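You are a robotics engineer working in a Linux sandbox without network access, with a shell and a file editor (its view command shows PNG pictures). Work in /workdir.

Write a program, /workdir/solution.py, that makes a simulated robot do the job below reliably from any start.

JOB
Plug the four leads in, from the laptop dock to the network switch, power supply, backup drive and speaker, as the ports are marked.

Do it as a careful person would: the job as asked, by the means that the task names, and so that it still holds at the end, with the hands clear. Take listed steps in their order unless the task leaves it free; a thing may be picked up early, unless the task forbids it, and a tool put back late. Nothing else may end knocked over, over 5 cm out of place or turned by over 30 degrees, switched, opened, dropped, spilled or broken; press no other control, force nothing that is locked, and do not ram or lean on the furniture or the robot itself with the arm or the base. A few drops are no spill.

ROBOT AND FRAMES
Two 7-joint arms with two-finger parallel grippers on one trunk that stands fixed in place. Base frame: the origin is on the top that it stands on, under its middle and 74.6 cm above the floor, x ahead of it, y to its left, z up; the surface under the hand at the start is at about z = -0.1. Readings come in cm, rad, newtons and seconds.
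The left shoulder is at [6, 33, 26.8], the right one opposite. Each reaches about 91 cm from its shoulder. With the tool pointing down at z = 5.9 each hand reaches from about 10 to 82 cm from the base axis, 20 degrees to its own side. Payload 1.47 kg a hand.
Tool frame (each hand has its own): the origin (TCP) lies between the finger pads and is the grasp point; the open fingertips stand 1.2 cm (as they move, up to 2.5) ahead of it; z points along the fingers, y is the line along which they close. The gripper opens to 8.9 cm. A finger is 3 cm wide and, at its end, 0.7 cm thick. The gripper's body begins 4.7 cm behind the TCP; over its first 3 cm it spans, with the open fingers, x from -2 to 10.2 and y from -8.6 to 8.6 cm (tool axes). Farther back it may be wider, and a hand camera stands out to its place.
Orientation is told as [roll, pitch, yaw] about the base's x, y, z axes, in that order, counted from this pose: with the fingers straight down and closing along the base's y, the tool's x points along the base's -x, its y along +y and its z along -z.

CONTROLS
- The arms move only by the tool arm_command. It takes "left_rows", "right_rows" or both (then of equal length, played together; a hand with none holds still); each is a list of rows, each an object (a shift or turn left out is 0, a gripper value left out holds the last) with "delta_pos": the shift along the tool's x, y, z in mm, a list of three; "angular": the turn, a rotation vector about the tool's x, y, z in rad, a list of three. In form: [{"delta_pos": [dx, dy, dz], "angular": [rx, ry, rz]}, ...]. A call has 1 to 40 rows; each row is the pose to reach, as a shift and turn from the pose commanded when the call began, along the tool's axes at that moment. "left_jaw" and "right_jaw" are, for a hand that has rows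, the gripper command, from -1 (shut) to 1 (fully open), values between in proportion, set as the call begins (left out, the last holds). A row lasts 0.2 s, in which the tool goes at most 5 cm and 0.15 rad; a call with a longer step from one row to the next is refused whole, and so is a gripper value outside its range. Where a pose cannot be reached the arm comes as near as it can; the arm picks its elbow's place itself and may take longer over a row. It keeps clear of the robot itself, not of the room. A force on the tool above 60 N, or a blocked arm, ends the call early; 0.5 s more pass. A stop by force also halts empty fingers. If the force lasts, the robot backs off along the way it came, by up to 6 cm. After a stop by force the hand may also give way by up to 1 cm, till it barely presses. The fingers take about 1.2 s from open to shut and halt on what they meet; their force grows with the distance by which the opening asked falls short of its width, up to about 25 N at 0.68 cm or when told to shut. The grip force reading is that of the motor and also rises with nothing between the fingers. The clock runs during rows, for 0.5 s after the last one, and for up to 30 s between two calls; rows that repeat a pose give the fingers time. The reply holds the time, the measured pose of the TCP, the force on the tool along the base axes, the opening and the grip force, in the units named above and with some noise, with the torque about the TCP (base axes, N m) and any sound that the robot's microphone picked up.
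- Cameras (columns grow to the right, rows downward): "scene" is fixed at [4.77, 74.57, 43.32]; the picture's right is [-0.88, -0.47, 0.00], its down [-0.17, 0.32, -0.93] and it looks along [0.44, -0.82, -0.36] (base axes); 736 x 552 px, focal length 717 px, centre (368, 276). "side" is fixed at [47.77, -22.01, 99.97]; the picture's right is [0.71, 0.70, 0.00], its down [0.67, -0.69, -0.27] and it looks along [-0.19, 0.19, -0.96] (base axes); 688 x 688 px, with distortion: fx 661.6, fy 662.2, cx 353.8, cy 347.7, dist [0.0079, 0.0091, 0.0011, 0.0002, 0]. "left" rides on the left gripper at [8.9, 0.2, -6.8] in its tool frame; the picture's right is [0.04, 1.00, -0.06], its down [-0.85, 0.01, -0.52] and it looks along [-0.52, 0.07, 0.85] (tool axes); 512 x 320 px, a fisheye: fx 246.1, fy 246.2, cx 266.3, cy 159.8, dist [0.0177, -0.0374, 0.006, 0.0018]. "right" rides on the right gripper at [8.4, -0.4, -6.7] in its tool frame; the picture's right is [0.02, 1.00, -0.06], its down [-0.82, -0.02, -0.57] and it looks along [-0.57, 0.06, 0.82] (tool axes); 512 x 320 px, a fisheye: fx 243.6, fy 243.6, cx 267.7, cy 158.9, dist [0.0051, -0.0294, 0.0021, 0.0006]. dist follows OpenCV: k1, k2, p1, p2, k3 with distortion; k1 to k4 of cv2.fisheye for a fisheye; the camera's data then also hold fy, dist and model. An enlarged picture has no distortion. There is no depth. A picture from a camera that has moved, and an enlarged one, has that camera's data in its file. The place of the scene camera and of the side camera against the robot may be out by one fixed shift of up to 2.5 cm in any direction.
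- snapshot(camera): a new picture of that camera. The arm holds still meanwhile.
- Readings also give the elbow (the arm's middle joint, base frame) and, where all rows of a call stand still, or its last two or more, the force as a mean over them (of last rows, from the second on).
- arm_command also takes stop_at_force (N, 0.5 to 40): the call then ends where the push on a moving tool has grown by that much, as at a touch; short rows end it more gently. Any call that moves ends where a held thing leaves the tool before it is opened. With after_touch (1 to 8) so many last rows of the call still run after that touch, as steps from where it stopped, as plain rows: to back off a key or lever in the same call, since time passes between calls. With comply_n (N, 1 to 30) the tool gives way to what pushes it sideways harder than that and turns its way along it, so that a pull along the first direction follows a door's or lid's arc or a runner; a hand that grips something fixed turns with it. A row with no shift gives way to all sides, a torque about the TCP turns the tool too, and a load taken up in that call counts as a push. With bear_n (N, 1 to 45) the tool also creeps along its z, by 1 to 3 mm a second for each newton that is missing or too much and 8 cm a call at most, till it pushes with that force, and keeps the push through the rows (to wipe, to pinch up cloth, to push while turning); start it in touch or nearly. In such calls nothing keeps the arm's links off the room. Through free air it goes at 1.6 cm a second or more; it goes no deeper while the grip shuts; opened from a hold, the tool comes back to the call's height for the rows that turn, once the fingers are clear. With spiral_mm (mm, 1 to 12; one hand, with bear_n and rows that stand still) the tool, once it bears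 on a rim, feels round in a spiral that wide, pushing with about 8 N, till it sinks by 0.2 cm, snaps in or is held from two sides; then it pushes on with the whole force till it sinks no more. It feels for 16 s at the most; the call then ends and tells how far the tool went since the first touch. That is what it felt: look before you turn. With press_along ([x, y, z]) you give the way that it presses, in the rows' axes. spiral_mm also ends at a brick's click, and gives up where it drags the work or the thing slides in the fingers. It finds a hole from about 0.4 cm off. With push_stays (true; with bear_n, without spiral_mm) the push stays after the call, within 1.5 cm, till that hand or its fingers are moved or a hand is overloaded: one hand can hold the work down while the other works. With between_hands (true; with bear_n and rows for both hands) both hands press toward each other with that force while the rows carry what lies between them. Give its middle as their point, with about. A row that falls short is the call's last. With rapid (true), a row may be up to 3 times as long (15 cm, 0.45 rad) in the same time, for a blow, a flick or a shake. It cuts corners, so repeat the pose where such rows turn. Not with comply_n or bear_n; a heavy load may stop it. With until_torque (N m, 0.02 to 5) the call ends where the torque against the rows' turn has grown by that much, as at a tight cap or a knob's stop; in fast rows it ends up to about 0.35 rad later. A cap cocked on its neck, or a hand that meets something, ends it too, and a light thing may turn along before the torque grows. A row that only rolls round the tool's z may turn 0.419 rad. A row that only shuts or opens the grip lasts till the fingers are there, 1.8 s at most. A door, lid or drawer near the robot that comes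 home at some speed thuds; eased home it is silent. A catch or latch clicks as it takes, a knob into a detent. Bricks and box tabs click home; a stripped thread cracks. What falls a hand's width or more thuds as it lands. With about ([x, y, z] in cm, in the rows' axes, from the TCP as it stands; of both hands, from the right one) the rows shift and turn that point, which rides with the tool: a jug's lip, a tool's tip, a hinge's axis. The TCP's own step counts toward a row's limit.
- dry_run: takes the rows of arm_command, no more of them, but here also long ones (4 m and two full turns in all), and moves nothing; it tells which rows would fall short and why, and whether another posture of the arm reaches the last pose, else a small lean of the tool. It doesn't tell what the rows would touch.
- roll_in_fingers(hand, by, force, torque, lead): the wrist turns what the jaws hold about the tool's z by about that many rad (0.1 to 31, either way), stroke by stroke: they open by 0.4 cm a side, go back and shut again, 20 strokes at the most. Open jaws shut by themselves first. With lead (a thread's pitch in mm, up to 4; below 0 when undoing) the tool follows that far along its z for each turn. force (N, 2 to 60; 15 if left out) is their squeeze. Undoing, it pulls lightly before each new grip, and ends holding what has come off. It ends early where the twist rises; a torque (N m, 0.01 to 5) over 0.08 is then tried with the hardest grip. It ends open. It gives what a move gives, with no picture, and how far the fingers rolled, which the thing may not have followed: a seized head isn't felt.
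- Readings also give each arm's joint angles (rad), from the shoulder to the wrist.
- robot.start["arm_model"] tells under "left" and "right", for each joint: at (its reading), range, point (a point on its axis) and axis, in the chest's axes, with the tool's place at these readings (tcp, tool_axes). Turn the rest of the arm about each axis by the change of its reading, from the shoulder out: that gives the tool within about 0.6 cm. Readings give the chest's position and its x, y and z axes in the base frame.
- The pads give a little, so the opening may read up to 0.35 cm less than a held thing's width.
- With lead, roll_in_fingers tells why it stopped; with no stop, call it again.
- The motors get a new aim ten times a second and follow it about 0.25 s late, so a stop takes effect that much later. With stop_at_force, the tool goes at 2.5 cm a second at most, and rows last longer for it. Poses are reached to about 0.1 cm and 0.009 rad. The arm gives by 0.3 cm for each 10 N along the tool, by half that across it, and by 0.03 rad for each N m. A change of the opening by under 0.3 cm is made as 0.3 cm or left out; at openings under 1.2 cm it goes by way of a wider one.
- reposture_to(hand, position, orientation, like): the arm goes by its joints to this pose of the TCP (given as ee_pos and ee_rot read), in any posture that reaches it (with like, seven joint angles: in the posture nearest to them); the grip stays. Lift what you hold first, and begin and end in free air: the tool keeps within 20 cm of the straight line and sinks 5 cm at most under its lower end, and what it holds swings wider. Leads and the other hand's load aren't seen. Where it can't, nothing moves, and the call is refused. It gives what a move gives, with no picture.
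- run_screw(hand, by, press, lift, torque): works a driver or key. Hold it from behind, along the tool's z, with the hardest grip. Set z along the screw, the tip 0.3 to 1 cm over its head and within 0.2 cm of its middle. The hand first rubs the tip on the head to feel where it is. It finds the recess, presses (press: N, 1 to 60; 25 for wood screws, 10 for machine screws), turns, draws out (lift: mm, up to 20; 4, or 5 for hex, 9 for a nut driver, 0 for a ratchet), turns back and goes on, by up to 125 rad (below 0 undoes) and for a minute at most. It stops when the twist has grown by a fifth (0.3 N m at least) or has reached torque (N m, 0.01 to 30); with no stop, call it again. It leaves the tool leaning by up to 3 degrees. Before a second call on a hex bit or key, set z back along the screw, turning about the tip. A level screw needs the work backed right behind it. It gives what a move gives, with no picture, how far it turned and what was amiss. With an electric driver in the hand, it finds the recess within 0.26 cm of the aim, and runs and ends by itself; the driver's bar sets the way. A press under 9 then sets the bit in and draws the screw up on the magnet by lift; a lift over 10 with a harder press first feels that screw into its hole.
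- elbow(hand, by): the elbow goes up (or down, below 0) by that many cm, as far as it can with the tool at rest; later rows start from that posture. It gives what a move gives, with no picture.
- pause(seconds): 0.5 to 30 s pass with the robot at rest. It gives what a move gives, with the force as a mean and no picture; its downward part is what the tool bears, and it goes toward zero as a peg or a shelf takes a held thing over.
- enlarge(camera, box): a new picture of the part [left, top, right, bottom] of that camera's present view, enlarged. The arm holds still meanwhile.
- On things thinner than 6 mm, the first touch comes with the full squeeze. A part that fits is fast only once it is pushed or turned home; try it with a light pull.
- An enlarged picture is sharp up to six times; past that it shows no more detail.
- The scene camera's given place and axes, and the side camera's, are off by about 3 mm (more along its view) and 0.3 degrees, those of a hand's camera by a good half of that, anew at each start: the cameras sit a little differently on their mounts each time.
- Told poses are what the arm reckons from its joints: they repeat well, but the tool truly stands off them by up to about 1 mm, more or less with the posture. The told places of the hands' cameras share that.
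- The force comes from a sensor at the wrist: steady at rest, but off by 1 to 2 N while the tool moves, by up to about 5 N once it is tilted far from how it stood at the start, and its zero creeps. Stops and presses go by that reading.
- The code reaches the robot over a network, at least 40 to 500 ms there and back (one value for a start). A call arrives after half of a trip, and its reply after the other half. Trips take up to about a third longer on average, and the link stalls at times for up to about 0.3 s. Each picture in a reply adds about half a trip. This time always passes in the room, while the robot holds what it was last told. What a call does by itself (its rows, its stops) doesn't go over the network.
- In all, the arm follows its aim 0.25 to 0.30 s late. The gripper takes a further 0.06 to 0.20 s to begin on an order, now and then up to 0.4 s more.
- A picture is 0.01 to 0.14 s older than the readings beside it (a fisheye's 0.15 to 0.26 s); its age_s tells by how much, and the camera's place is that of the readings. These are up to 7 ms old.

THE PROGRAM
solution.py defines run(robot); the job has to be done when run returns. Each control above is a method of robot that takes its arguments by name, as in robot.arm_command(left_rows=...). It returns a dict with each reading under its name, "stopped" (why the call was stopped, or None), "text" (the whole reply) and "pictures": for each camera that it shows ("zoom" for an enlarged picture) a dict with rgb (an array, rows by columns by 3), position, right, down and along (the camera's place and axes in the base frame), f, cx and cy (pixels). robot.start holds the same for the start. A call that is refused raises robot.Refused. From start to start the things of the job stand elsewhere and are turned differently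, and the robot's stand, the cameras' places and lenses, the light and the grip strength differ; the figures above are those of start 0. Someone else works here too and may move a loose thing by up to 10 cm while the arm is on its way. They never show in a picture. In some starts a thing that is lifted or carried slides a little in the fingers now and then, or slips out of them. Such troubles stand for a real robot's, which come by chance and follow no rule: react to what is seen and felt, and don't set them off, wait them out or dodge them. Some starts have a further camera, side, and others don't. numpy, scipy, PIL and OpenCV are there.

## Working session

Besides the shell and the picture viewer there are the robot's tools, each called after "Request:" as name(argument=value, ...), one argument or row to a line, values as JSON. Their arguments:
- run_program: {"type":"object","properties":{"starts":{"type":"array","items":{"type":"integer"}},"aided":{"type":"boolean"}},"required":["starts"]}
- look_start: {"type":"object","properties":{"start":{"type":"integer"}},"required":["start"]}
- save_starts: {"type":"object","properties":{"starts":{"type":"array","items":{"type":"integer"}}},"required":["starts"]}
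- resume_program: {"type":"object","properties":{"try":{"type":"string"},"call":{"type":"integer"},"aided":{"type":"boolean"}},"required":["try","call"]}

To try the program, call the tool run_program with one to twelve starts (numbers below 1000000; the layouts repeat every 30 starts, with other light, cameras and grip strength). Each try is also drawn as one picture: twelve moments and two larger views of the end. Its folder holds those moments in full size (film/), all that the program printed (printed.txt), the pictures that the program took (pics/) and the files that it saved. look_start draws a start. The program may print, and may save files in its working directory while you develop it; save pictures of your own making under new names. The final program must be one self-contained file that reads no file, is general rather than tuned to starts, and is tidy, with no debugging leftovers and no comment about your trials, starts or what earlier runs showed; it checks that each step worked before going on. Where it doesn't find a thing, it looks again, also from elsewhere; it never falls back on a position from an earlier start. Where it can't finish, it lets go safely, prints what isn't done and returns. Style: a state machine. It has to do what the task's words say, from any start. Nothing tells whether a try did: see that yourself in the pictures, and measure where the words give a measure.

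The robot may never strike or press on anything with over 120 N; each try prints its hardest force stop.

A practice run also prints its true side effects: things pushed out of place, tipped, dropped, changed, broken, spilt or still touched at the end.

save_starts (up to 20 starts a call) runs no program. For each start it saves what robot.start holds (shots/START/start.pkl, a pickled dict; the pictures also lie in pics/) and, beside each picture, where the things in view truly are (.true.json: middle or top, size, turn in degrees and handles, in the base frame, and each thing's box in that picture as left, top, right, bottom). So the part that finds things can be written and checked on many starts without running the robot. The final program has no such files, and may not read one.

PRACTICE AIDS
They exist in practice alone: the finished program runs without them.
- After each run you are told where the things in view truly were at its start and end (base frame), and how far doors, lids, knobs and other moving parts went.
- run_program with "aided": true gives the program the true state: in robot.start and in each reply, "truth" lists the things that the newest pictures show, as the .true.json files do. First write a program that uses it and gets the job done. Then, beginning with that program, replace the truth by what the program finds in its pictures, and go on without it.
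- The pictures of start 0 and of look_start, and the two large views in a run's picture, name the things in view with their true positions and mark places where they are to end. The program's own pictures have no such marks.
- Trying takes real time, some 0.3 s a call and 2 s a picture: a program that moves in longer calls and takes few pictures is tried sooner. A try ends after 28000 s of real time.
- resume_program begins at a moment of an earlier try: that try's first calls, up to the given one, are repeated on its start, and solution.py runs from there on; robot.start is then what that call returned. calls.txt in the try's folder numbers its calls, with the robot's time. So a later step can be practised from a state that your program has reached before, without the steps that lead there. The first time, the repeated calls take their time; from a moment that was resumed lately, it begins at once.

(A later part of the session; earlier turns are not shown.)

```bash
cd /workdir && cat parts/p6_job.py; cat dev/spy.py; cat build.sh dev/p.sh dev/ed.py
```

```text
# -------------------------------------------------------------------- the job

class State(Enum):
    GET_READY = auto()
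    READ_PORTS = auto()
    FIND_PLUG = auto()
    GAUGE_PORT = auto()
    SIGHT_PLUG = auto()
    FREE_PLUG = auto()
    PICK = auto()
    CARRY = auto()
    PUSH_HOME = auto()
    CHECK_SEAT = auto()
    RECOVER = auto()
    INSPECT = auto()
    WITHDRAW = auto()
    DONE = auto()


TRIES = 8                   # for a port, in each round
ROUNDS = 3
PLAY = 1.0                  # of the open fingers round what they take
SKIM = 0.06                 # the fingers lengthen by this as they shut
TOUCH = 3.5                 # N


class Job:
    """The state machine: each state is a method that returns the next state."""

    def __init__(self, robot):
        self.robot = robot
        self.hands = [Hand(robot, name) for name in ("left", "right")]
        self.hand = self.hands[0]       # the one at work; the other rests
        self.desk = None
        self.port = self.plug = self.grip = None        # those being worked with
        self.taken_at = None            # the pose in which the hand took what it holds
        self.awkward = []               # places at which taking a plug failed
        self.mistaken = []              # places at which a closer look showed no plug
        self.round = 1

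    def run(self):
        state = State.GET_READY
        while state is not State.DONE:
            try:
                state = getattr(self, state.name.lower())()
            except (Setback, self.robot.Refused) as trouble:
                print(f"{state.name.lower()}: {trouble}")
                state = self.after_setback(state)
        self.report()

    def after_setback(self, state):
        if state is State.WITHDRAW:
            return State.DONE
        if self.desk is None or self.round > ROUNDS:
            return State.WITHDRAW
        return State.FIND_PLUG if state is State.RECOVER else State.RECOVER

    def report(self):
        if self.desk is None:
            print("Not done: the ports were not found, so no lead is plugged in.")
            return
        for port in self.desk.ports:
            if not port.plugged:
                print(f"Not done: the {port.lead.name} lead is not plugged into the {port.device}.")

    # ---- moving the hands

    def use(self, hand):
        if hand is not self.hand:
            self.travel(FOLDED[self.hand.name][0])
            self.hand = hand
        return hand

    def nearest_hands(self, *points):
        return sorted(self.hands, key=lambda hand: max(level_distance(points, SHOULDERS[hand.name])))

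    def hand_for(self, *poses):
        """The nearest hand that reaches these poses one after the other, if any."""
        way = [pose for low in poses for pose in (shifted(low, 9 * UP), low)]
        return next((hand for hand in self.nearest_hands(*poses) if hand.reaches(*way)), None)

    def travel(self, pose, opening=FULL_OPENING):
        """Take the empty hand to a pose, or as near as it gets."""
        if self.desk is None:
            return self.hand.move(pose, opening=opening)
        return self.hand.move(*self.desk.route(self.hand.pose, pose, hand_points(FULL_OPENING)), opening=opening)

    def look_from(self, point, yaw, slant, distance):
        self.travel(self.desk.viewpoint(self.hand, point, yaw, slant, distance))

    def pinch(self, pose, opening, widths):
        """Lower the fingers to the desk at this pose and shut them on something within the widths."""
        hand = self.hand
        above = next(shifted(pose, UP * rise) for rise in range(4, 24)
                     if rise == 23 or self.desk.clearance(shifted(pose, UP * rise), hand_points(FULL_OPENING)) > 0.6)
        if not self.travel(above, opening):
            raise Setback("the hand did not get over the lead")
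        hand.set_opening(opening)
        if hand.move(shifted(pose, 0.7 * UP), step=0.24, guard=2 * TOUCH):
            hand.move(shifted(pose, -0.6 * UP), step=0.1, guard=TOUCH)
        over_desk = hand.pose[2] + SKIM - pose[2]
        if over_desk > 0.2:
            raise Setback("the fingers came down on something")
        self.desk.felt(self.desk.height + over_desk)
        hand.shift(SKIM * UP)
        hand.set_opening(0)
        self.taken_at = hand.pose
        if not widths[0] < hand.opening < widths[1]:
            raise Setback(f"the fingers shut to {hand.opening} cm")

    def release(self):
        """Open the fingers a little and draw them out upward, till they have room to open fully."""
        hand = self.hand
        if self.taken_at is not None:
            hand.set_opening(hand.opening + PLAY + 0.2)
            self.taken_at = None
        rise = next(rise for rise in range(5, 24)
                    if rise == 23 or self.desk.clearance(shifted(hand.pose, UP * rise), hand_points(FULL_OPENING)) > 0.6)
        hand.shift(rise * UP, step=1.2)

    # ---- the states

    def get_ready(self):
        for hand in self.hands:
            hand.take_posture(DRAWN_BACK)
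        for hand in self.hands:
            hand.take_posture(FOLDED)
            hand.calibrate()
        return State.READ_PORTS

    def read_ports(self):
        """Go along the row of devices until both ports of every lead are read."""
        ports = []

        def row_at(y):
            mouths = np.array([port.mouth for port in ports])
            if len(ports) < 2 or np.ptp(mouths[:, 1]) < 8:
                return 45.0
            return np.clip(np.polyval(np.polyfit(mouths[:, 1], mouths[:, 0], 1), y), 33, 58)

        for y in (-7, -24, 12, 32, 50, 41, 22, 3, -16, -25, -2):
            hand = self.use(self.hands[y < 0])
            self.travel(make_pose([row_at(y) - 7, y, 19.5], 0.0, 0.15))
            for aside in (y - 11, y, y + 11):
                for port in find_ports(hand.look([row_at(aside), aside, 3.5], 8)):
                    rivals = [p for p in ports if level_distance(p.mouth, port.mouth) < 3]
                    if all(port.match > rival.match for rival in rivals):
                        ports = [p for p in ports if p not in rivals] + [port]
            pairs = [sorted((p for p in ports if p.lead is lead), key=lambda p: -p.match)[:2] for lead in LEADS]
            if all(len(pair) == 2 for pair in pairs):
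                self.desk = Desk(pairs)
                return State.FIND_PLUG
        raise Setback("not all ports could be read")

    def lookouts(self, lead):
        """Spots to search with their slants: before the lead's open ports, then among the devices and farther off."""
        first, second = (port.mouth for port in sorted(self.desk.ends(lead), key=lambda port: port.plugged))
        across = unit(second - first)
        for before, slant, inward in ((10, 0.3, 4), (2, 0.05, 2), (22, 0.15, 6), (6, 0.1, 15), (9, 0.2, -8)):
            for mouth in (first + inward * across, second - inward * across):
                yield self.desk.before(mouth, before), slant

    def loose_plugs(self, lead, spot):
        """The lead's plugs that lie round the spot, each checked in a picture of its own."""
        desk, found = self.desk, []
        for guess in desk.chart(self.hand, spot, 15).plugs(lead)[:4]:
            is_mains = desk.local(guess.middle)[0] > 6 and lead.is_black
            if not is_mains:
                found += desk.chart(self.hand, guess.along(-0.8), 5.5).plugs(lead)
        for plug in found:
            plug.match -= 0.1 * sum(level_distance(plug.middle, place) < 1.5 for place in self.mistaken)
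        return found

    def find_plug(self):
        """Take the next lead that is not in yet, and choose one of its plugs and the port for it."""
        waiting = [port for port in self.desk.ports if not port.plugged and port.tries < TRIES * self.round]
        if not waiting:
            return State.INSPECT
        lead = waiting[0].lead
        waiting[0].tries += 1
        ports = [port for port in self.desk.ends(lead) if not port.plugged]
        plugs = []
        for spot, slant in self.lookouts(lead):
            self.use(self.nearest_hands(spot)[0])
            self.look_from(spot, self.desk.yaw, slant, 33)
            plugs = distinct(plugs + self.loose_plugs(lead, spot))[:len(ports)]
            if plugs and plugs[0].match > SURE:
                plugs = [plug for plug in plugs if plug.match > SURE]
                break
        if not plugs:
            raise Setback(f"no loose {lead.name} plug is to be seen")
        pairs = min((list(zip(order, plugs)) for order in permutations(ports)),
                    key=lambda pairs: sum(level_distance(port.mouth, plug.middle) ** 2 for port, plug in pairs))
        self.port, self.plug = min(pairs, key=lambda pair: (pair[0] not in waiting, ports.index(pair[0])))
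        self.grip = self.desk.grip_for(self.port)
        return State.GAUGE_PORT

    def gauge_port(self):
        """Choose the hand, and measure the port from near by with that hand's own camera."""
        port, plug = self.port, self.plug
        hand = self.hand_for(self.grip.pose(plug), self.desk.seated_pose(port, self.grip))
        if hand is None or abs(wrap(plug.yaw - port.yaw)) > 2.0:
            return State.FREE_PLUG
        self.use(hand)
        for turned in (0.0, 0.4, -0.4):
            self.look_from(port.mouth, port.yaw + turned, 0.72, 19)
            near = [seen for seen in find_ports(hand.look(port.mouth + UP, 4))
                    if seen.lead is port.lead and np.linalg.norm(seen.mouth - port.mouth) < 1.5]
            if near:
                port.mouth[:2] = near[0].mouth[:2]
                break
        return State.SIGHT_PLUG

    def close_up(self):
        """Find the chosen plug anew from straight above, for it may have been moved."""
        for _ in range(3):
            last = self.plug
            self.look_from(last.middle, self.desk.yaw + np.clip(wrap(last.yaw - self.desk.yaw), -1.2, 1.2), 0.25, 18)
            chart = self.desk.chart(self.hand, last.along(-0.8), 5.5)
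            plugs = chart.plugs(last.lead)
            if not plugs:
                break
            self.plug = max(plugs, key=lambda plug: plug.match - 0.05 * level_distance(plug.middle, last.middle))
            if level_distance(self.plug.middle, last.middle) < 1.5 and abs(wrap(self.plug.yaw - last.yaw)) < 0.4:
                return chart
        self.mistaken.append(self.plug.middle)
        raise Setback(f"the {self.plug.lead.name} plug is not where it was seen")

    def sight_plug(self):
        """Go on to take the plug only if the fingers have room beside it."""
        chart = self.close_up()
        plug, width = self.plug, self.plug.lead.body[1]
        taking = self.grip.pose(plug)
        if (self.desk.clearance(taking, hand_points(width + PLAY)) < 0.35 or cramp(taking) > 3
                or chart.clutter(plug.lead, plug.along(-0.6), plug.yaw, FINGER_HALF + 0.1, width / 2 + 1.35) > 0.2
                or any(level_distance(plug.middle, place) < 1.0 for place in self.awkward)):
            return State.FREE_PLUG
        return State.PICK

    def holds(self, chart, cord):
        """Ways to pinch the plug or its cord that have room: cost, pose, length from the plug, width."""
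        plug, desk = self.plug, self.desk
        ways = [(grip.pose(plug), 0.0, plug.lead.body[1]) for grip in GRIPS if not grip.lean]
        for k in range(3, min(len(cord) - 3, 36)):
            x, y, _ = cord[k - 3] - cord[k + 3]
            yaw = np.arctan2(y, x)
            pose = make_pose(cord[k - 2:k + 3].mean(0) + UP * FINGER_END, yaw if abs(yaw) < 2.0 else wrap(yaw + np.pi))
            ways.append((pose, level_distance(plug.middle, plug.tail) + k * CORD_STEP, 2 * CORD_RADIUS))
        for pose, length, width in ways:
            tips = from_tool(pose, [0, 0, FINGER_END])
            if abs(pose[5]) < 2.2 and desk.clearance(pose, hand_points(width + PLAY + 0.3)) > 0.35:
                cost = (length + 30 * chart.clutter(plug.lead, tips, pose[5], FINGER_HALF + 0.3, width / 2 + 1.6)
                        + 8 * sum(level_distance(tips, place) < 1.5 for place in self.awkward))
                yield cost, pose, length, width

    def free_place(self, chart, cord, length):
        """Where to lay the plug: bare desk before its port, within the reach of its cord."""
        plug, desk = self.plug, self.desk
        tied = any(port.plugged for port in desk.ends(plug.lead))
        slack = 0.85 * (len(cord) * CORD_STEP - max(length - 2.4, 0))
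        front = desk.before(self.port.mouth, 10)

        def cost(place):
            strain = level_distance(place.along(-max(length, 2.4) - 1.5), cord[-1]) - slack
            return (6 * chart.clutter(plug.lead, place.middle, place.yaw, 3.2, 3.2)
                    + 6 * (1 - chart.read(chart.seen, place.middle[None])[0]) + 3 * tied * max(strain, 0)
                    + 3 * max(3.5 - level_distance(place.middle, plug.middle), 0)
                    + 0.3 * level_distance(place.middle, plug.middle) + 0.4 * level_distance(place.middle, front)
                    + 3 * cramp(self.grip.pose(place)) + abs(wrap(place.yaw - plug.yaw)) + 1.5 * abs(place.yaw - desk.yaw))

        places = [Plug(plug.lead, desk.before(self.port.mouth, before) + aside * leftward(desk.yaw), desk.yaw + turned, 1)
                  for before in range(7, 20, 2) for aside in range(-10, 13, 2) for turned in (-1.2, -0.8, -0.4, 0, 0.5)]
        return next(place for place in sorted(places, key=cost)
                    if desk.clearance(self.grip.pose(place), hand_points(3.0)) > 1.3)

    def free_plug(self):
        """Move a plug that cannot be taken as it lies to a free place, by its body or its cord."""
        desk = self.desk
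        hand = self.use(self.nearest_hands(self.plug.middle)[0])
        spot = self.plug.along(-4)
        self.look_from(spot, desk.yaw, 0.2, 30)
        chart = desk.chart(hand, spot, 15)
        self.plug = next((p for p in chart.plugs(self.plug.lead) if level_distance(p.middle, self.plug.middle) < 1.0), self.plug)
        cord = chart.cord(self.plug)
        for _, taking, length, width in sorted(self.holds(chart, cord), key=lambda hold: hold[0]):
            place = self.free_place(chart, cord, length)
            if length:
                reverse = np.pi * np.sign(taking[5]) * (ahead(taking[5]) @ (self.plug.middle - taking[:3]) < 0)
                laying = make_pose(place.along(-length) + UP * FINGER_END, np.clip(place.yaw + reverse, -2.0, 2.0))
            else:
                laying = pose_putting(to_tool(taking, self.plug.middle) + UP * width / 2, place.middle, place.yaw)
            hand = self.hand_for(taking, laying)
            if hand:
                break
        else:
            raise Setback(f"there is no room to take the {self.plug.lead.name} lead")
        self.use(hand)
        self.awkward.append(from_tool(taking, [0, 0, FINGER_END]))
        self.pinch(taking, width + PLAY + 0.3, (max(width - 0.3, 0.1), width + 0.45))
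        points = hand_points(width) if length else np.vstack([hand_points(width), to_tool(hand.pose, plug_points(self.plug))])
        over = shifted(laying, 1.5 * (ahead(place.yaw) + UP))
        if not hand.move(*desk.route(hand.pose, over, points, lowest=4.5), shifted(laying, 0.3 * UP), step=0.5, guard=6):
            raise Setback(f"the {self.plug.lead.name} lead caught on the way")
        self.release()
        self.awkward.clear()
        return State.FIND_PLUG

    def pick(self):
        plug, width = self.plug, self.plug.lead.body[1]
        self.awkward.append(plug.middle)
        self.pinch(self.grip.pose(plug), width + PLAY, (width - 0.2, width + 0.17))
        self.awkward.pop()
        return State.CARRY

    def carry(self):
        """Bring the plug's tip before the port."""
        hand, port, plug = self.hand, self.port, self.plug
        goal = shifted(self.desk.seated_pose(port, self.grip), -(port.lead.tip + 0.8) * ahead(port.yaw))
        points = np.vstack([hand_points(plug.lead.body[1]), to_tool(self.taken_at, plug_points(plug))])
        if not hand.move(*self.desk.route(hand.pose, goal, points), step=1.0, guard=8):
            raise Setback(f"the {plug.lead.name} plug did not get to its port")
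        hand.move(goal)
        if hand.opening < plug.lead.body[1] - 0.25:
            raise Setback(f"the {plug.lead.name} plug slipped from the fingers")
        return State.PUSH_HOME

    def push_home(self):
        """Feel the tip into the port and push until it snaps in."""
        hand, port = self.hand, self.port
        inward, seated = ahead(port.yaw), self.desk.seated_pose(port, self.grip)
        hand.heard = ""
        hand.move(shifted(seated, 0.3 * inward), step=0.1, guard=TOUCH)
        for force, spiral in ((15, 3), (22, 4.5), (30, 3)):
            if "snap" in hand.heard:
                break
            hand.command([hand.pose] * 5, bear_n=force, spiral_mm=spiral, press_along=(inward @ tool_axes(hand.pose)).tolist())
        if "snap" not in hand.heard:
            hand.shift(-(port.lead.tip + 1.0) * inward, step=0.2, guard=25)
            raise Setback(f"the {port.lead.name} plug did not go home")
        port.plugged = True
        self.release()
        return State.CHECK_SEAT

    def is_seated(self, port):
        expected = plug_at(port)
        self.look_from(expected.middle, port.yaw, 0.25, 18)
        seen = self.desk.chart(self.hand, expected.along(-0.8), 5.0, port).fit_plug(port.lead, expected.middle[:2])
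        return True

    def check_seat(self):
        self.port.plugged = self.is_seated(self.port)
        return State.FIND_PLUG

    def recover(self):
        """Lay down what the hand holds where it was taken, and lift the hand clear."""
        hand = self.hand
        if self.taken_at is not None and hand.opening > 0.2 and hand.pose[2] > self.taken_at[2] + 0.5:
            hand.move(*self.desk.route(hand.pose, shifted(self.taken_at, 0.2 * UP), hand_points(2.0)), step=1.0, guard=6)
        self.release()
        return State.FIND_PLUG

    def inspect(self):
        return State.WITHDRAW

    def withdraw(self):
        self.travel(FOLDED[self.hand.name][0])
        return State.DONE


def run(robot):
    Job(robot).run()


# ======== development wrapper ========
import pickle as _pk, time as _t, traceback as _tb
np.set_printoptions(precision=2,suppress=True,linewidth=200)
class Spy:
    def __init__(s,r): s.r=r; s.start=r.start; s.Refused=r.Refused; s.n=0; s.log=[]; s.state=''; s.clock=0; s.truth=None
    def __getattr__(s,name):
        def f(**k):
            s.n+=1; o=getattr(s.r,name)(**k); s.clock=o.get('clock',s.clock)
            if name=='enlarge':
                q=dict(o['pictures']['zoom']); h=[h for h in s.job.hands if h.name==k['camera']][0]
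                s.truth=o.get('truth'); q.update(rgb=cv2.imencode('.jpg',q['rgb'],[1,97])[1],tag=s.state,cam=h.name,pose=h.pose,open=h.opening,err=h.eye_error,truth=s.truth,n=s.n); s.log.append(q)
            elif name=='dry_run':
                if 'short' in o['text']: print('   dry',o['text'][:170])
            else:
                h='left' if 'left_rows' in k or k.get('hand')=='left' else 'right'
                ex=[l[:150] for l in o['text'].split('\n') if not l.startswith(('left','right','chest','clock','truth','hardest','stops so'))]
                d=s.job.desk; p=np.array(o[h+'_ee_pos']); F=np.array(o[h+'_wrist_force'])
                if d and s.state in('carry','push_home'):
                    p=level_axes(d.yaw)@(p-d.seated_pose(s.job.port,s.job.grip)[:3]); F=level_axes(d.yaw)@F
                print('   ',s.n,h[0],p,np.array(o[h+'_ee_rot']),F,o[h+'_opening'],{a:b for a,b in k.items() if a in('bear_n','stop_at_force','by')},'E%.0f J%.1f,%.1f'%(o[h+'_elbow'][1],o[h+'_joint angles'][3],o[h+'_joint angles'][5]) if h=='right' else '',*ex)
            return o
        return f
def _wrap(cls,name,after):
    g=getattr(cls,name)
    def f(self,*a,**k):
        o=g(self,*a,**k); after(self,o,*a,**k); return o
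    setattr(cls,name,f)
def _pl(p): return f'{p.lead.name[0]} {p.middle[:2]} {p.yaw:.2f} m{p.match:.2f}'
def run(robot):
    S=Spy(robot); job=S.job=Job(S); t0=_t.process_time()
    for st in State:
        if st.name!='DONE':
            def mk(n,g):
                def f():
                    S.state=n; p=job.port
                    print(f'== {n} call {S.n} t {S.clock:.0f} pic {len(S.log)}',*((p.lead.name,p.device) if p and n!='find_plug' else ()))
                    o=g()
                    if n=='get_ready': print('  cam',[h.eye_error for h in job.hands])
                    if n=='read_ports': print('  desk',job.desk.height,job.desk.yaw,job.desk.origin,np.array([[*job.desk.local(p.mouth),p.match] for p in job.desk.ports]).T)
                    if n=='pick': print('  touch',np.array(job.desk.touches))
                    return o
                return f
            setattr(job,st.name.lower(),mk(st.name.lower(),getattr(job,st.name.lower())))
    def ch(self,o,hand,point,radius,port=None):
        S.log[-1]['chart']=dict(hiding=hand.solids()+[b.corners(.05) for b in self.blocks(but=port)],desk=o.desk,cell=o.cell,origin=self.origin,yaw=self.yaw,span=self.span,seat=port and (port.lead.name,port.mouth),lead=job.plug and job.plug.lead.name)
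        o.pic=len(S.log)-1
    _wrap(Desk,'chart',ch)
    _wrap(DeskMap,'plugs',lambda m,o,lead:_tb.extract_stack()[-3].name in('<listcomp>','plugs') or print('  pic',m.pic,*map(_pl,o),sep=' | '))
    _wrap(DeskMap,'fit_plug',lambda m,o,lead,near:S.state in('check_seat','inspect') and print('  seat',lead.name,level_axes(job.desk.yaw)[:2,:2]@(o.middle[:2]-near),'%.2f m%.2f'%(wrap(o.yaw-job.desk.yaw),o.match)))
    _wrap(DeskMap,'cord',lambda m,o,*a:S.log[m.pic].update(cord=o))
    _wrap(DeskMap,'clutter',lambda m,o,*a:S.state=='sight_plug' and print('  clutter %.2f'%o))
    g_=find_ports
    def fp(v):
        o=g_(v)
        if S.state=='gauge_port': print('  gauge',*[(p.lead.name,job.desk.local(p.mouth),round(p.match,2)) for p in o if p.lead is job.port.lead])
        return o
    globals()['find_ports']=fp
    try: job.run()
    finally:
        print('END t %.0f cpu %.0f'%(S.clock,_t.process_time()-t0))
        if job.desk: print('WANT',*[np.round(plug_at(p).along((p.lead.tip-BOOT)/2),1) for p in job.desk.ports])
        _pk.dump(S.log,open('log.pkl','wb'))
#!/bin/bash
cd /workdir
python - "$@" <<'P'
import glob,sys
s='\n\n'.join(open(f).read().rstrip('\n')+'\n' for f in sorted(glob.glob('parts/p*.py')))
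if len(sys.argv)>1: s+=open('dev/spy.py').read()
compile(s,'solution.py','exec'); open('solution.py','w').write(s); print(s.count('\n'),'lines')
P
#!/bin/bash
# p.sh run from to
sed -E 's/hardest press of base, trunk or arm so far: ([0-9]+) N//; s/stops so far: [0-9]+, the hardest at [0-9]+ N//; s/stopped in row ([0-9]+) \((left|right) hand\): /STOP\1 /; s/the force on the tool changed by as much.*/touch/; s/; the commanded pose.*//; s/.stop_at_force.: /g/; s/the (left|right) tool went since the first touch/went/; s/ +/ /g; s/\{\}//' /workdir/runs/$1*/printed.txt | sed -n "${2:-1},${3:-\$}p"
def sub(f,*pairs):
    f='/workdir/'+f; s=open(f).read()
    for a,b in pairs:
        if isinstance(a,tuple):
            i=s.index(a[0]); j=s.index(a[1],i) if a[1] else len(s); s=s[:i]+b+s[j:]
        else:
            assert a in s,a; s=s.replace(a,b)
    open(f,'w').write(s)
```

```bash
cd /workdir && ls runs | tail -8; ls runs/013_start8; for r in 8 0; do echo "#### $r"; dev/p.sh 013_start$r | grep -n -i "STOP" | grep -v touch | cut -c1-260 | head -8; done
```

```text
009_start43
010_start0
011_start8
012_start17
013_start0
013_start10
013_start17
013_start8
calls.txt
film
film.png
log.pkl
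pics
printed.txt
solution.py
#### 8
44: 46 l [ 0.13 -0.1 0.1 ] [ 0.01 0.02 -0.05] [-1.06 -0.76 0.5 ] 1.53 {'bear_n': 15} went: [0.44, -0.05, 0.04] heard: snap STOP5 it sank and bears again, or is held from two sides
74: 68 l [-0.13 -0.05 0.01] [ 0. 0.02 -0.06] [-0.75 -1.04 -0.1 ] 1.53 {'bear_n': 15} went: [0.44, -0.02, 0.03] heard: snap STOP5 it sank and bears again, or is held from two sides
105: 91 l [ 0.37 -0.14 0.29] [ 0.01 0.12 -0.03] [-0.27 -0.52 0. ] 1.2 {'bear_n': 15} went: [0.69, -0.12, 0.22] heard: snap STOP5 it sank and bears again, or is held from two sides
185: 153 l [ 0.13 -0.04 0.22] [ 0.01 0.04 -0.06] [-0.32 0.28 0. ] 1.16 {'bear_n': 15} went: [0.49, -0.03, 0.12] heard: snap STOP5 it sank and bears again, or is held from two sides
217: 177 r [0.18 0.04 0.29] [ 0. 0.07 -0.05] [0.16 0.71 0.1 ] 1.72 {'bear_n': 15} E-8 J1.7,-1.3 went: [0.63, -0.01, 0.16] heard: snap STOP5 it sank and bears again, or is held from two sides
247: 199 r [0.08 0.01 0.22] [ 0. 0.02 -0.05] [-0.2 0.09 0. ] 1.72 {'bear_n': 15} E-11 J2.1,-1.0 went: [0.56, -0.05, 0.1] heard: snap STOP5 it sank and bears again, or is held from two sides
251: 202 r [ 42.27 -17.03 10.53] [ 0. 0.11 -0.05] [-0.2 0. -0.4] 8.48  E-12 J1.9,-1.3 STOP3 the force on the tool passed its limit at 70 N (the readings are from after the stop)
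277: 221 r [0.24 0.01 0.24] [-0.01 0.04 -0.05] [-1.07 1.25 0.3 ] 1.2 {'bear_n': 15} E-7 J1.5,-1.3 went: [1.36, -0.07, 0.19] heard: snap STOP5 it sank and bears again, or is held from two sides
#### 0
1024: 949 l [ 0.35 -0.13 0.21] [0.05 0.08 0.23] [ 0.28 0.34 -0.5 ] 1.15 {'bear_n': 15} went: [0.77, 0.06, 0.12] heard: snap STOP5 it sank and bears again, or is held from two sides
1055: 972 l [ 0.14 -0.01 0.15] [0.01 0.05 0.22] [ 0.19 -0.04 -1.2 ] 1.15 {'bear_n': 15} went: [0.68, 0.16, 0.11] heard: snap STOP5 it sank and bears again, or is held from two sides
1110: 1017 r [ 0.13 -0.05 0.17] [-0.01 0.07 0.23] [ 0.05 -0.22 0.3 ] 1.66 {'bear_n': 15} E-10 J1.3,-1.3 went: [0.82, 0.17, 0.14] heard: snap STOP5 it sank and bears again, or is held from two sides
1144: 1042 r [ 51.52 -17.76 10.7 ] [-0. 0.09 0.22] [ 1.4 -0.6 -0.2] 7.68  E-15 J1.4,-1.4 STOP3 the force on the tool passed its limit at 90 N (the readings are from after the stop)
1170: 1061 r [ 0.2 -0. 0.17] [-0.01 0.06 0.22] [ 0.23 -0.77 -0.4 ] 1.15 {'bear_n': 15} E-9 J1.2,-1.4 went: [1.33, 0.31, 0.1] heard: snap STOP5 it sank and bears again, or is held from two sides
```

```bash
cd /workdir && for r in 8 17; do echo "#### $r"; dev/p.sh 013_start$r | grep -A5 "== push_home" | cut -c1-230 | head -60; done
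```

```text
#### 8
== push_home call 44 t 63 pic 20 network laptop dock
 45 l [-1.06 -0.03 0.06] [ 0. 0. -0.05] [ 0.04 -0.8 0. ] 1.53 {g3.5} STOP13 touch
 46 l [ 0.13 -0.1 0.1 ] [ 0.01 0.02 -0.05] [-1.06 -0.76 0.5 ] 1.53 {'bear_n': 15} went: [0.44, -0.05, 0.04] heard: snap STOP5 it sank and bears again, or is held from two sides
 47 l [ 0.13 -0.1 0.1 ] [ 0.01 0.02 -0.05] [0.2 0.01 0. ] 2.72  
 48 l [0.16 0.01 5.09] [ 0.01 0.02 -0.05] [0.2 0.01 0. ] 2.72  
== check_seat call 48 t 73 pic 20 network laptop dock
--
== push_home call 66 t 102 pic 25 network network switch
 67 l [-1.16 -0.03 0. ] [ 0. 0.01 -0.06] [ 0.82 -0.36 0. ] 1.48 {g3.5} STOP12 touch
 68 l [-0.13 -0.05 0.01] [ 0. 0.02 -0.06] [-0.75 -1.04 -0.1 ] 1.53 {'bear_n': 15} went: [0.44, -0.02, 0.03] heard: snap STOP5 it sank and bears again, or is held from two sides
 69 l [-0.13 -0.05 0. ] [ 0. 0.02 -0.06] [ 0.22 -0.29 -0.1 ] 2.72  
 70 l [-0.14 -0.06 5.08] [ 0. 0.02 -0.06] [ 0.22 -0.29 -0.1 ] 2.72  
== check_seat call 70 t 112 pic 25 network network switch
--
== push_home call 89 t 146 pic 31 power laptop dock
 90 l [-0.67 -0.02 0.05] [-0. -0. -0.06] [ 1.14 -0.74 0.5 ] 1.2 {g3.5} STOP12 touch
 91 l [ 0.37 -0.14 0.29] [ 0.01 0.12 -0.03] [-0.27 -0.52 0. ] 1.2 {'bear_n': 15} went: [0.69, -0.12, 0.22] heard: snap STOP5 it sank and bears again, or is held from two sides
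 92 l [ 0.37 -0.14 0.28] [ 0.01 0.12 -0.03] [ 0.51 -0.17 -0.3 ] 2.37  
 93 l [ 0.32 -0.13 5.26] [ 0.01 0.12 -0.03] [ 0.6 -0.07 -0.4 ] 2.37  
== check_seat call 93 t 167 pic 31 power laptop dock
--
== push_home call 151 t 256 pic 49 power power supply
 152 l [-0.75 -0.06 0.08] [ 0.01 -0.01 -0.05] [0.28 0.32 1.7 ] 1.16 {g3.5} STOP11 touch
 153 l [ 0.13 -0.04 0.22] [ 0.01 0.04 -0.06] [-0.32 0.28 0. ] 1.16 {'bear_n': 15} went: [0.49, -0.03, 0.12] heard: snap STOP5 it sank and bears again, or is held from two sides
 154 l [ 0.13 -0.04 0.21] [ 0.01 0.04 -0.06] [ 0.09 0.2 -0.3 ] 2.37  
 155 l [ 0.14 -0.07 5.18] [ 0.01 0.04 -0.06] [ 0.19 0.21 -0.5 ] 2.37  
== check_seat call 155 t 265 pic 49 power power supply
--
== push_home call 175 t 295 pic 55 drive laptop dock
 176 r [-0.82 -0.04 0.09] [ 0.01 -0. -0.05] [ 0.31 -0.18 1.7 ] 1.68 {g3.5} E-7 J1.8,-1.2 STOP11 touch
 177 r [0.18 0.04 0.29] [ 0. 0.07 -0.05] [0.16 0.71 0.1 ] 1.72 {'bear_n': 15} E-8 J1.7,-1.3 went: [0.63, -0.01, 0.16] heard: snap STOP5 it sank and bears again, or is held from two sides
 178 r [0.18 0.04 0.29] [ 0. 0.07 -0.05] [-0.32 0.28 -0.4 ] 2.93  E-8 J1.7,-1.3
 179 r [0.14 0.01 5.31] [ 0. 0.07 -0.05] [-0.24 0.79 0.3 ] 2.93  E-8 J1.6,-1.4
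== check_seat call 179 t 306 pic 55 drive laptop dock
--
== push_home call 197 t 334 pic 60 drive backup drive
 198 r [-0.89 0. 0.06] [ 0. -0.01 -0.05] [-0.53 0.47 1.3 ] 1.72 {g3.5} E-11 J2.1,-1.0 STOP10 touch
 199 r [0.08 0.01 0.22] [ 0. 0.02 -0.05] [-0.2 0.09 0. ] 1.72 {'bear_n': 15} E-11 J2.1,-1.0 went: [0.56, -0.05, 0.1] heard: snap STOP5 it sank and bears again, or is held from two sides
 200 r [0.08 0.01 0.21] [ 0. 0.02 -0.05] [-0.01 0.1 0.2 ] 2.93  E-11 J2.1,-1.0
 201 r [0.13 0.03 5.17] [ 0. 0.02 -0.05] [-0.39 -0.12 -0.2 ] 2.93  E-12 J2.0,-1.1
== check_seat call 201 t 344 pic 60 drive backup drive
--
== push_home call 219 t 371 pic 65 sound laptop dock
 220 r [-1.13 -0.02 0.02] [ 0. 0. -0.05] [-0.22 0.29 -0.1 ] 1.2 {g3.5} E-6 J1.6,-1.3 STOP14 touch
 221 r [0.24 0.01 0.24] [-0.01 0.04 -0.05] [-1.07 1.25 0.3 ] 1.2 {'bear_n': 15} E-7 J1.5,-1.3 went: [1.36, -0.07, 0.19] heard: snap STOP5 it sank and bears again, or is held from two sides
 222 r [0.24 0.01 0.24] [-0.01 0.04 -0.05] [0.08 0.3 0.1 ] 2.37  E-7 J1.5,-1.3
 223 r [0.26 0.02 5.3 ] [-0.01 0.04 -0.05] [0.1 0.01 0. ] 2.37  E-7 J1.5,-1.4
== check_seat call 223 t 381 pic 65 sound laptop dock
--
== push_home call 313 t 524 pic 82 sound speaker
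 314 r [-1.26 -0.07 -0.01] [-0.43 -0.39 0.12] [-0.74 -1.14 0.6 ] 1.16 {g3.5} E-7 J2.7,-0.6 STOP12 touch
 315 r [0.21 0.05 0.11] [-0.42 -0.33 0.09] [-1.23 -1.37 -0.2 ] 1.16 {'bear_n': 15} E-7 J2.6,-0.7 went: [0.67, 0.04, 0.03] heard: snap STOP5 it sank and bears again, or is held from two sides
 316 r [0.21 0.04 0.11] [-0.42 -0.33 0.09] [-0.76 -0.84 0.1 ] 2.37  E-7 J2.6,-0.7
 317 r [0.21 0.03 2.17] [-0.42 -0.33 0.09] [-0.35 -1.02 0.3 ] 2.37  E-7 J2.5,-0.7
 318 r [0.17 0.03 4.08] [-0.42 -0.33 0.09] [-0.16 -0.81 0.4 ] 2.37  E-7 J2.5,-0.8
#### 17
== push_home call 41 t 63 pic 17 network laptop dock
 42 r [-1.05 0.01 0.07] [ 0. 0. -0.07] [-1.37 -0.5 2.3 ] 1.49 {g3.5} E-7 J1.9,-1.1 STOP14 touch
 43 r [0.16 0.01 0.22] [ 0. 0.05 -0.08] [-1.6 -0.02 0.5 ] 1.49 {'bear_n': 15} E-8 J1.8,-1.2 went: [1.1, -0.06, 0.14] heard: snap STOP5 it sank and bears again, or is held from two sides
 44 r [0.16 0.01 0.21] [ 0. 0.05 -0.08] [-0.21 0.19 0.2 ] 2.69  E-8 J1.8,-1.2
 45 r [ 0.17 -0.04 5.27] [ 0. 0.05 -0.08] [-0.11 0.19 0. ] 2.69  E-8 J1.8,-1.3
== check_seat call 45 t 73 pic 17 network laptop dock
--
== push_home call 64 t 103 pic 22 network network switch
 65 l [-0.96 0.01 0.09] [-0. 0. -0.07] [-0.91 0.13 1.2 ] 1.49 {g3.5} STOP14 touch
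 66 l [0.28 0.02 0.27] [ 0. 0.06 -0.07] [-1.68 -0.32 0.6 ] 1.49 {'bear_n': 15} went: [1.14, -0.05, 0.18] heard: snap STOP5 it sank and bears again, or is held from two sides
 67 l [0.28 0.02 0.26] [ 0. 0.06 -0.07] [-0.5 -0.04 0.1 ] 2.69  
 68 l [0.28 0.06 5.25] [ 0. 0.06 -0.07] [-0.19 -0.11 -0.2 ] 2.69  
== check_seat call 68 t 113 pic 22 network network switch
--
== push_home call 719 t 354 pic 60 power power supply
 720 l [-0.83 0.03 0.07] [ 0. -0. -0.07] [-0.99 -0.17 2.3 ] 1.15 {g3.5} STOP10 touch
 721 l [-0.23 0.07 0.28] [ 0.01 0.07 -0.09] [-1.05 -0.68 0.4 ] 1.15 {'bear_n': 15} went: [0.38, 0.03, 0.19] STOP5 it sank and bears again, or is held from two sides
 722 l [-0.06 0.16 0.44] [ 0.01 0.14 -0.13] [-1.08 -0.38 0.3 ] 1.15 {'bear_n': 22} went: [0.18, 0.08, 0.15] STOP5 it sank and bears again, or is held from two sides
 723 l [0.03 0.18 0.52] [ 0.01 0.18 -0.15] [-1.97 -0.44 0.3 ] 1.15 {'bear_n': 30} went: [0.09, 0.02, 0.07] STOP5 it sank and bears again, or is held from two sides
 724 l [-1.86 0.18 0.53] [ 0.01 0.18 -0.15] [-0.36 -0.53 0.1 ] 1.15 {g25} 
--
== push_home call 744 t 427 pic 65 power power supply
 745 l [-0.92 0.02 0.07] [ 0. 0. -0.07] [-0.49 -0.14 -0.1 ] 1.2 {g3.5} STOP10 touch
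 746 l [-0.36 0.04 0.19] [ 0.01 0.04 -0.07] [-0.48 -0.24 0.5 ] 1.2 {'bear_n': 15} went: [0.31, -0.05, 0.11] STOP5 it sank and bears again, or is held from two sides
 747 l [-0.08 0.11 0.45] [ 0.01 0.14 -0.1 ] [-1.37 -0.5 0.4 ] 1.2 {'bear_n': 22} went: [0.26, 0.06, 0.23] STOP5 it sank and bears again, or is held from two sides
 748 l [0.01 0.12 0.55] [ 0.02 0.18 -0.12] [-1.66 -0.62 0.1 ] 1.2 {'bear_n': 30} went: [0.1, 0.01, 0.09] STOP5 it sank and bears again, or is held from two sides
 749 l [-0.26 0.11 0.54] [ 0.03 0.17 -0.11] [-5.97 0.77 2.8 ] 1.2 {g25} STOP8 touch
--
== push_home call 772 t 498 pic 71 power power supply
 773 l [-0.85 0.05 0.05] [ 0. 0. -0.07] [-0.28 -0.32 0.6 ] 1.15 {g3.5} STOP10 touch
 774 l [-0.1 -0.07 -0.02] [ 0.04 0.03 -0.05] [-8.69 10.7 -0.2 ] 1.15 {'bear_n': 15} went: [0.47, -0.17, -0.1]
 775 l [ 0.07 0.26 -0.06] [-0.06 0.02 -0.11] [-10.44 4.36 1.7 ] 1.15 {'bear_n': 22} went: [0.18, 0.33, -0.01]
 776 l [0.26 0.27 0. ] [-0.07 0.04 -0.12] [-1.41 0.1 -1.7 ] 1.15 {'bear_n': 30} went: [0.2, 0.01, 0.06] heard: snap STOP5 it sank and bears again, or is held from two sides
 777 l [ 0.24 0.27 -0.01] [-0.07 0.04 -0.12] [-0.46 -0.53 -0.2 ] 2.33  
--
== push_home call 819 t 608 pic 83 drive laptop dock
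 820 r [-0.77 0.04 0.1 ] [ 0.01 -0.01 -0.07] [-0.39 -0.13 0.9 ] 1.68 {g3.5} E-11 J2.2,-1.0 STOP12 touch
 821 r [ 0.01 -0.07 0.39] [ 0.01 0.11 -0.05] [-2.05 -0.75 0.8 ] 1.68 {'bear_n': 15} E-11 J2.0,-1.1 went: [0.6, -0.14, 0.29] STOP5 it sank and bears again, or is held from two sides
 822 r [0.41 0.01 0.5 ] [-0. 0.26 -0.08] [-2.59 1.12 -1.2 ] 1.68 {'bear_n': 22} E-11 J1.9,-1.3 went: [0.37, 0.06, 0.1] STOP5 it sank and bears again, or is held from two sides
 823 r [0.42 0. 0.55] [ 0. 0.27 -0.08] [-2.41 1.43 -1.1 ] 1.68 {'bear_n': 30} E-11 J1.9,-1.3 went: [-0.01, -0.01, 0.04] STOP5 it sank and bears again, or is held from two sides
 824 r [-1.47 0.01 0.62] [ 0. 0.28 -0.08] [-0.1 -0.01 -0.2 ] 1.68 {g25} E-10 J1.9,-1.3
--
== push_home call 844 t 682 pic 88 drive laptop dock
 845 r [-0.77 0.05 0.06] [-0.01 -0. -0.07] [-0.95 -0.77 2.5 ] 1.68 {g3.5} E-11 J2.2,-1.0 STOP11 touch
 846 r [-0.09 0.03 0.35] [-0. 0.11 -0.09] [-0.78 -0.26 0.2 ] 1.68 {'bear_n': 15} E-10 J2.0,-1.1 went: [0.53, -0.01, 0.29] STOP5 it sank and bears again, or is held from two sides
 847 r [0.42 0.05 0.67] [-0.01 0.26 -0.09] [-1.64 0.48 0. ] 1.68 {'bear_n': 22} E-10 J1.9,-1.3 went: [0.46, -0.02, 0.31] STOP5 it sank and bears again, or is held from two sides
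 848 r [ 0.44 -0.21 0.79] [ 0.09 0.28 -0.08] [-8.85 -1.04 -0.3 ] 1.73 {'bear_n': 30} E-11 J1.9,-1.3 went: [0.01, -0.26, 0.08]
 849 r [ 0.29 -0.24 0.75] [ 0.1 0.26 -0.08] [-0.15 0.69 -1.8 ] 1.73 {g25} E-11 J2.0,-1.3 STOP9 touch
--
== push_home call 868 t 762 pic 92 drive backup drive
 869 r [-0.76 -0. 0.01] [-0. -0. -0.07] [ 0.31 -0.08 0.2 ] 1.73 {g3.5} E-17 J2.4,-0.8 STOP12 touch
 870 r [0.19 0.02 0.28] [-0.01 0.07 -0.07] [-1.39 -0.2 -0.2 ] 1.73 {'bear_n': 15} E-16 J2.3,-0.9 went: [0.79, -0.06, 0.23] heard: snap STOP5 it sank and bears again, or is held from two sides
 871 r [0.19 0.02 0.27] [-0.01 0.07 -0.07] [-0.8 -0.06 -0.2 ] 2.88  E-16 J2.3,-0.9
 872 r [0.17 0.04 5.3 ] [-0.01 0.07 -0.07] [-0.59 -0.14 -0.1 ] 2.88  E-16 J2.2,-1.0
== check_seat call 872 t 780 pic 92 drive backup drive
--
== push_home call 1044 t 1000 pic 174 sound laptop dock
 1045 r [-1.13 0.03 0.01] [ 0. 0. -0.07] [-0.78 -0.26 0.1 ] 1.2 {g3.5} E-9 J2.1,-1.1 STOP15 touch
 1046 r [-0.14 0.01 0.26] [-0.01 0.04 -0.07] [-1.28 -0.39 0.1 ] 1.2 {'bear_n': 15} E-9 J2.0,-1.1 went: [0.95, -0.06, 0.21] STOP5 it sank and bears again, or is held from two sides
 1047 r [0.08 0.08 0.25] [-0.02 0.13 -0.09] [-1.99 -0.24 -0.1 ] 1.2 {'bear_n': 22} E-8 J1.9,-1.2 went: [0.22, 0.04, -0.02] STOP5 it sank and bears again, or is held from two sides
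```

```bash
cd /workdir && sed -n '718,724p' runs/013_start17/calls.txt | cut -c1-260; dev/p.sh 013_start17 | awk '/== check_seat call 68/,/== push_home call 719/' | grep -v "^ [0-9]* [lr] " | cut -c1-200 | uniq -c | awk '{ if ($2=="dry") d++; else {if (d) print "dry x" d; d=0; print}}' | head -90
```

```text
718 353.3 s arm_command
719 354.3 s arm_command
720 356.9 s arm_command
721 366.5 s arm_command
722 379.9 s arm_command
723 387.4 s arm_command
724 390.2 s arm_command
      1 == check_seat call 68 t 113 pic 22 network network switch
      1  seat network [-0.13 0.06] 0.01 m0.48
      1 == find_plug call 70 t 115 pic 23
      1  pic | 23 | p [38.68 14.12] -0.68 m0.87 | p [28.7 7.5] -1.18 m0.86
      1  pic | 24 | p [38.91 14.37] -0.72 m0.87
      1  pic | 25 | p [28.64 7.49] -1.20 m0.92
      1 == gauge_port call 74 t 118 pic 26 power laptop dock
dry x2
      1 == free_plug call 76 t 118 pic 26 power laptop dock
      1  pic | 26 | p [28.63 7.58] -1.20 m0.88 | p [38.63 14.15] -0.71 m0.81
dry x70
      1 free_plug: there is no room to take the power lead
      1 == recover call 148 t 122 pic 27 power laptop dock
      1 == find_plug call 149 t 142 pic 27
      1  pic | 27 | p [38.67 14.11] -0.68 m0.88 | p [28.71 7.43] -1.16 m0.86
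      1  pic | 28 | p [38.91 14.38] -0.72 m0.85
      1  pic | 29 | p [28.67 7.51] -1.19 m0.95
      1 == gauge_port call 153 t 144 pic 30 power laptop dock
dry x2
      1 == free_plug call 155 t 144 pic 30 power laptop dock
      1  pic | 30 | p [28.64 7.58] -1.19 m0.88 | p [38.56 14.22] -0.69 m0.81
dry x70
      1 free_plug: there is no room to take the power lead
      1 == recover call 227 t 148 pic 31 power laptop dock
      1 == find_plug call 228 t 168 pic 31
      1  pic | 31 | p [38.68 14.13] -0.68 m0.87 | p [28.74 7.46] -1.17 m0.86
      1  pic | 32 | p [38.97 14.42] -0.67 m0.86
      1  pic | 33 | p [28.67 7.5 ] -1.19 m0.95
      1 == gauge_port call 232 t 170 pic 34 power laptop dock
dry x2
      1 == free_plug call 234 t 170 pic 34 power laptop dock
      1  pic | 34 | p [28.65 7.57] -1.20 m0.88 | p [38.59 14.2 ] -0.71 m0.82
dry x70
      1 free_plug: there is no room to take the power lead
      1 == recover call 306 t 174 pic 35 power laptop dock
      1 == find_plug call 307 t 194 pic 35
      1  pic | 35 | p [38.67 14.12] -0.68 m0.88 | p [28.76 7.41] -1.16 m0.86
      1  pic | 36 | p [39.02 14.45] -0.72 m0.87
      1  pic | 37 | p [28.7 7.51] -1.19 m0.96
      1 == gauge_port call 311 t 196 pic 38 power laptop dock
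dry x2
      1 == free_plug call 313 t 196 pic 38 power laptop dock
      1  pic | 38 | p [28.66 7.55] -1.19 m0.88 | p [38.56 14.23] -0.72 m0.80
dry x70
      1 free_plug: there is no room to take the power lead
      1 == recover call 385 t 200 pic 39 power laptop dock
      1 == find_plug call 386 t 220 pic 39
      1  pic | 39 | p [38.71 14.11] -0.68 m0.89 | p [28.77 7.42] -1.16 m0.87
      1  pic | 40 | p [38.93 14.36] -0.73 m0.87
      1  pic | 41 | p [28.67 7.49] -1.19 m0.94
      1 == gauge_port call 390 t 222 pic 42 power laptop dock
dry x2
      1 == free_plug call 392 t 222 pic 42 power laptop dock
      1  pic | 42 | p [28.63 7.53] -1.19 m0.88 | p [38.56 14.18] -0.70 m0.81
dry x70
      1 free_plug: there is no room to take the power lead
      1 == recover call 464 t 226 pic 43 power laptop dock
      1 == find_plug call 465 t 247 pic 43
      1  pic | 43 | p [38.69 14.1 ] -0.68 m0.89 | p [28.73 7.42] -1.16 m0.87
      1  pic | 44 | p [38.85 14.44] -0.73 m0.85
      1  pic | 45 | p [28.69 7.49] -1.19 m0.95
      1 == gauge_port call 469 t 248 pic 46 power laptop dock
dry x2
      1 == free_plug call 471 t 248 pic 46 power laptop dock
      1  pic | 46 | p [28.66 7.55] -1.20 m0.88 | p [38.55 14.24] -0.72 m0.81
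dry x70
      1 free_plug: there is no room to take the power lead
      1 == recover call 543 t 252 pic 47 power laptop dock
      1 == find_plug call 544 t 273 pic 47
      1  pic | 47 | p [38.56 14.26] -0.69 m0.88 | p [28.62 7.6 ] -1.16 m0.87
      1  pic | 48 | p [38.98 14.44] -0.69 m0.87
      1  pic | 49 | p [28.67 7.49] -1.20 m0.94
      1 == gauge_port call 548 t 274 pic 50 power laptop dock
dry x2
      1 == free_plug call 550 t 274 pic 50 power laptop dock
      1  pic | 50 | p [28.71 7.62] -1.20 m0.88 | p [38.63 14.27] -0.70 m0.81
dry x70
      1 free_plug: there is no room to take the power lead
      1 == recover call 622 t 279 pic 51 power laptop dock
      1 == find_plug call 623 t 299 pic 51
      1  pic | 51 | p [38.72 14.1 ] -0.68 m0.89 | p [28.73 7.43] -1.17 m0.85
      1  pic | 52 | p [38.82 14.43] -0.73 m0.86
      1  pic | 53 | p [28.66 7.5 ] -1.19 m0.93
      1 == gauge_port call 627 t 300 pic 54 power laptop dock
dry x2
      1 == free_plug call 629 t 300 pic 54 power laptop dock
      1  pic | 54 | p [28.68 7.55] -1.19 m0.88 | p [38.59 14.22] -0.71 m0.78
dry x70
      1 free_plug: there is no room to take the power lead
      1 == recover call 701 t 305 pic 55 power laptop dock
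```

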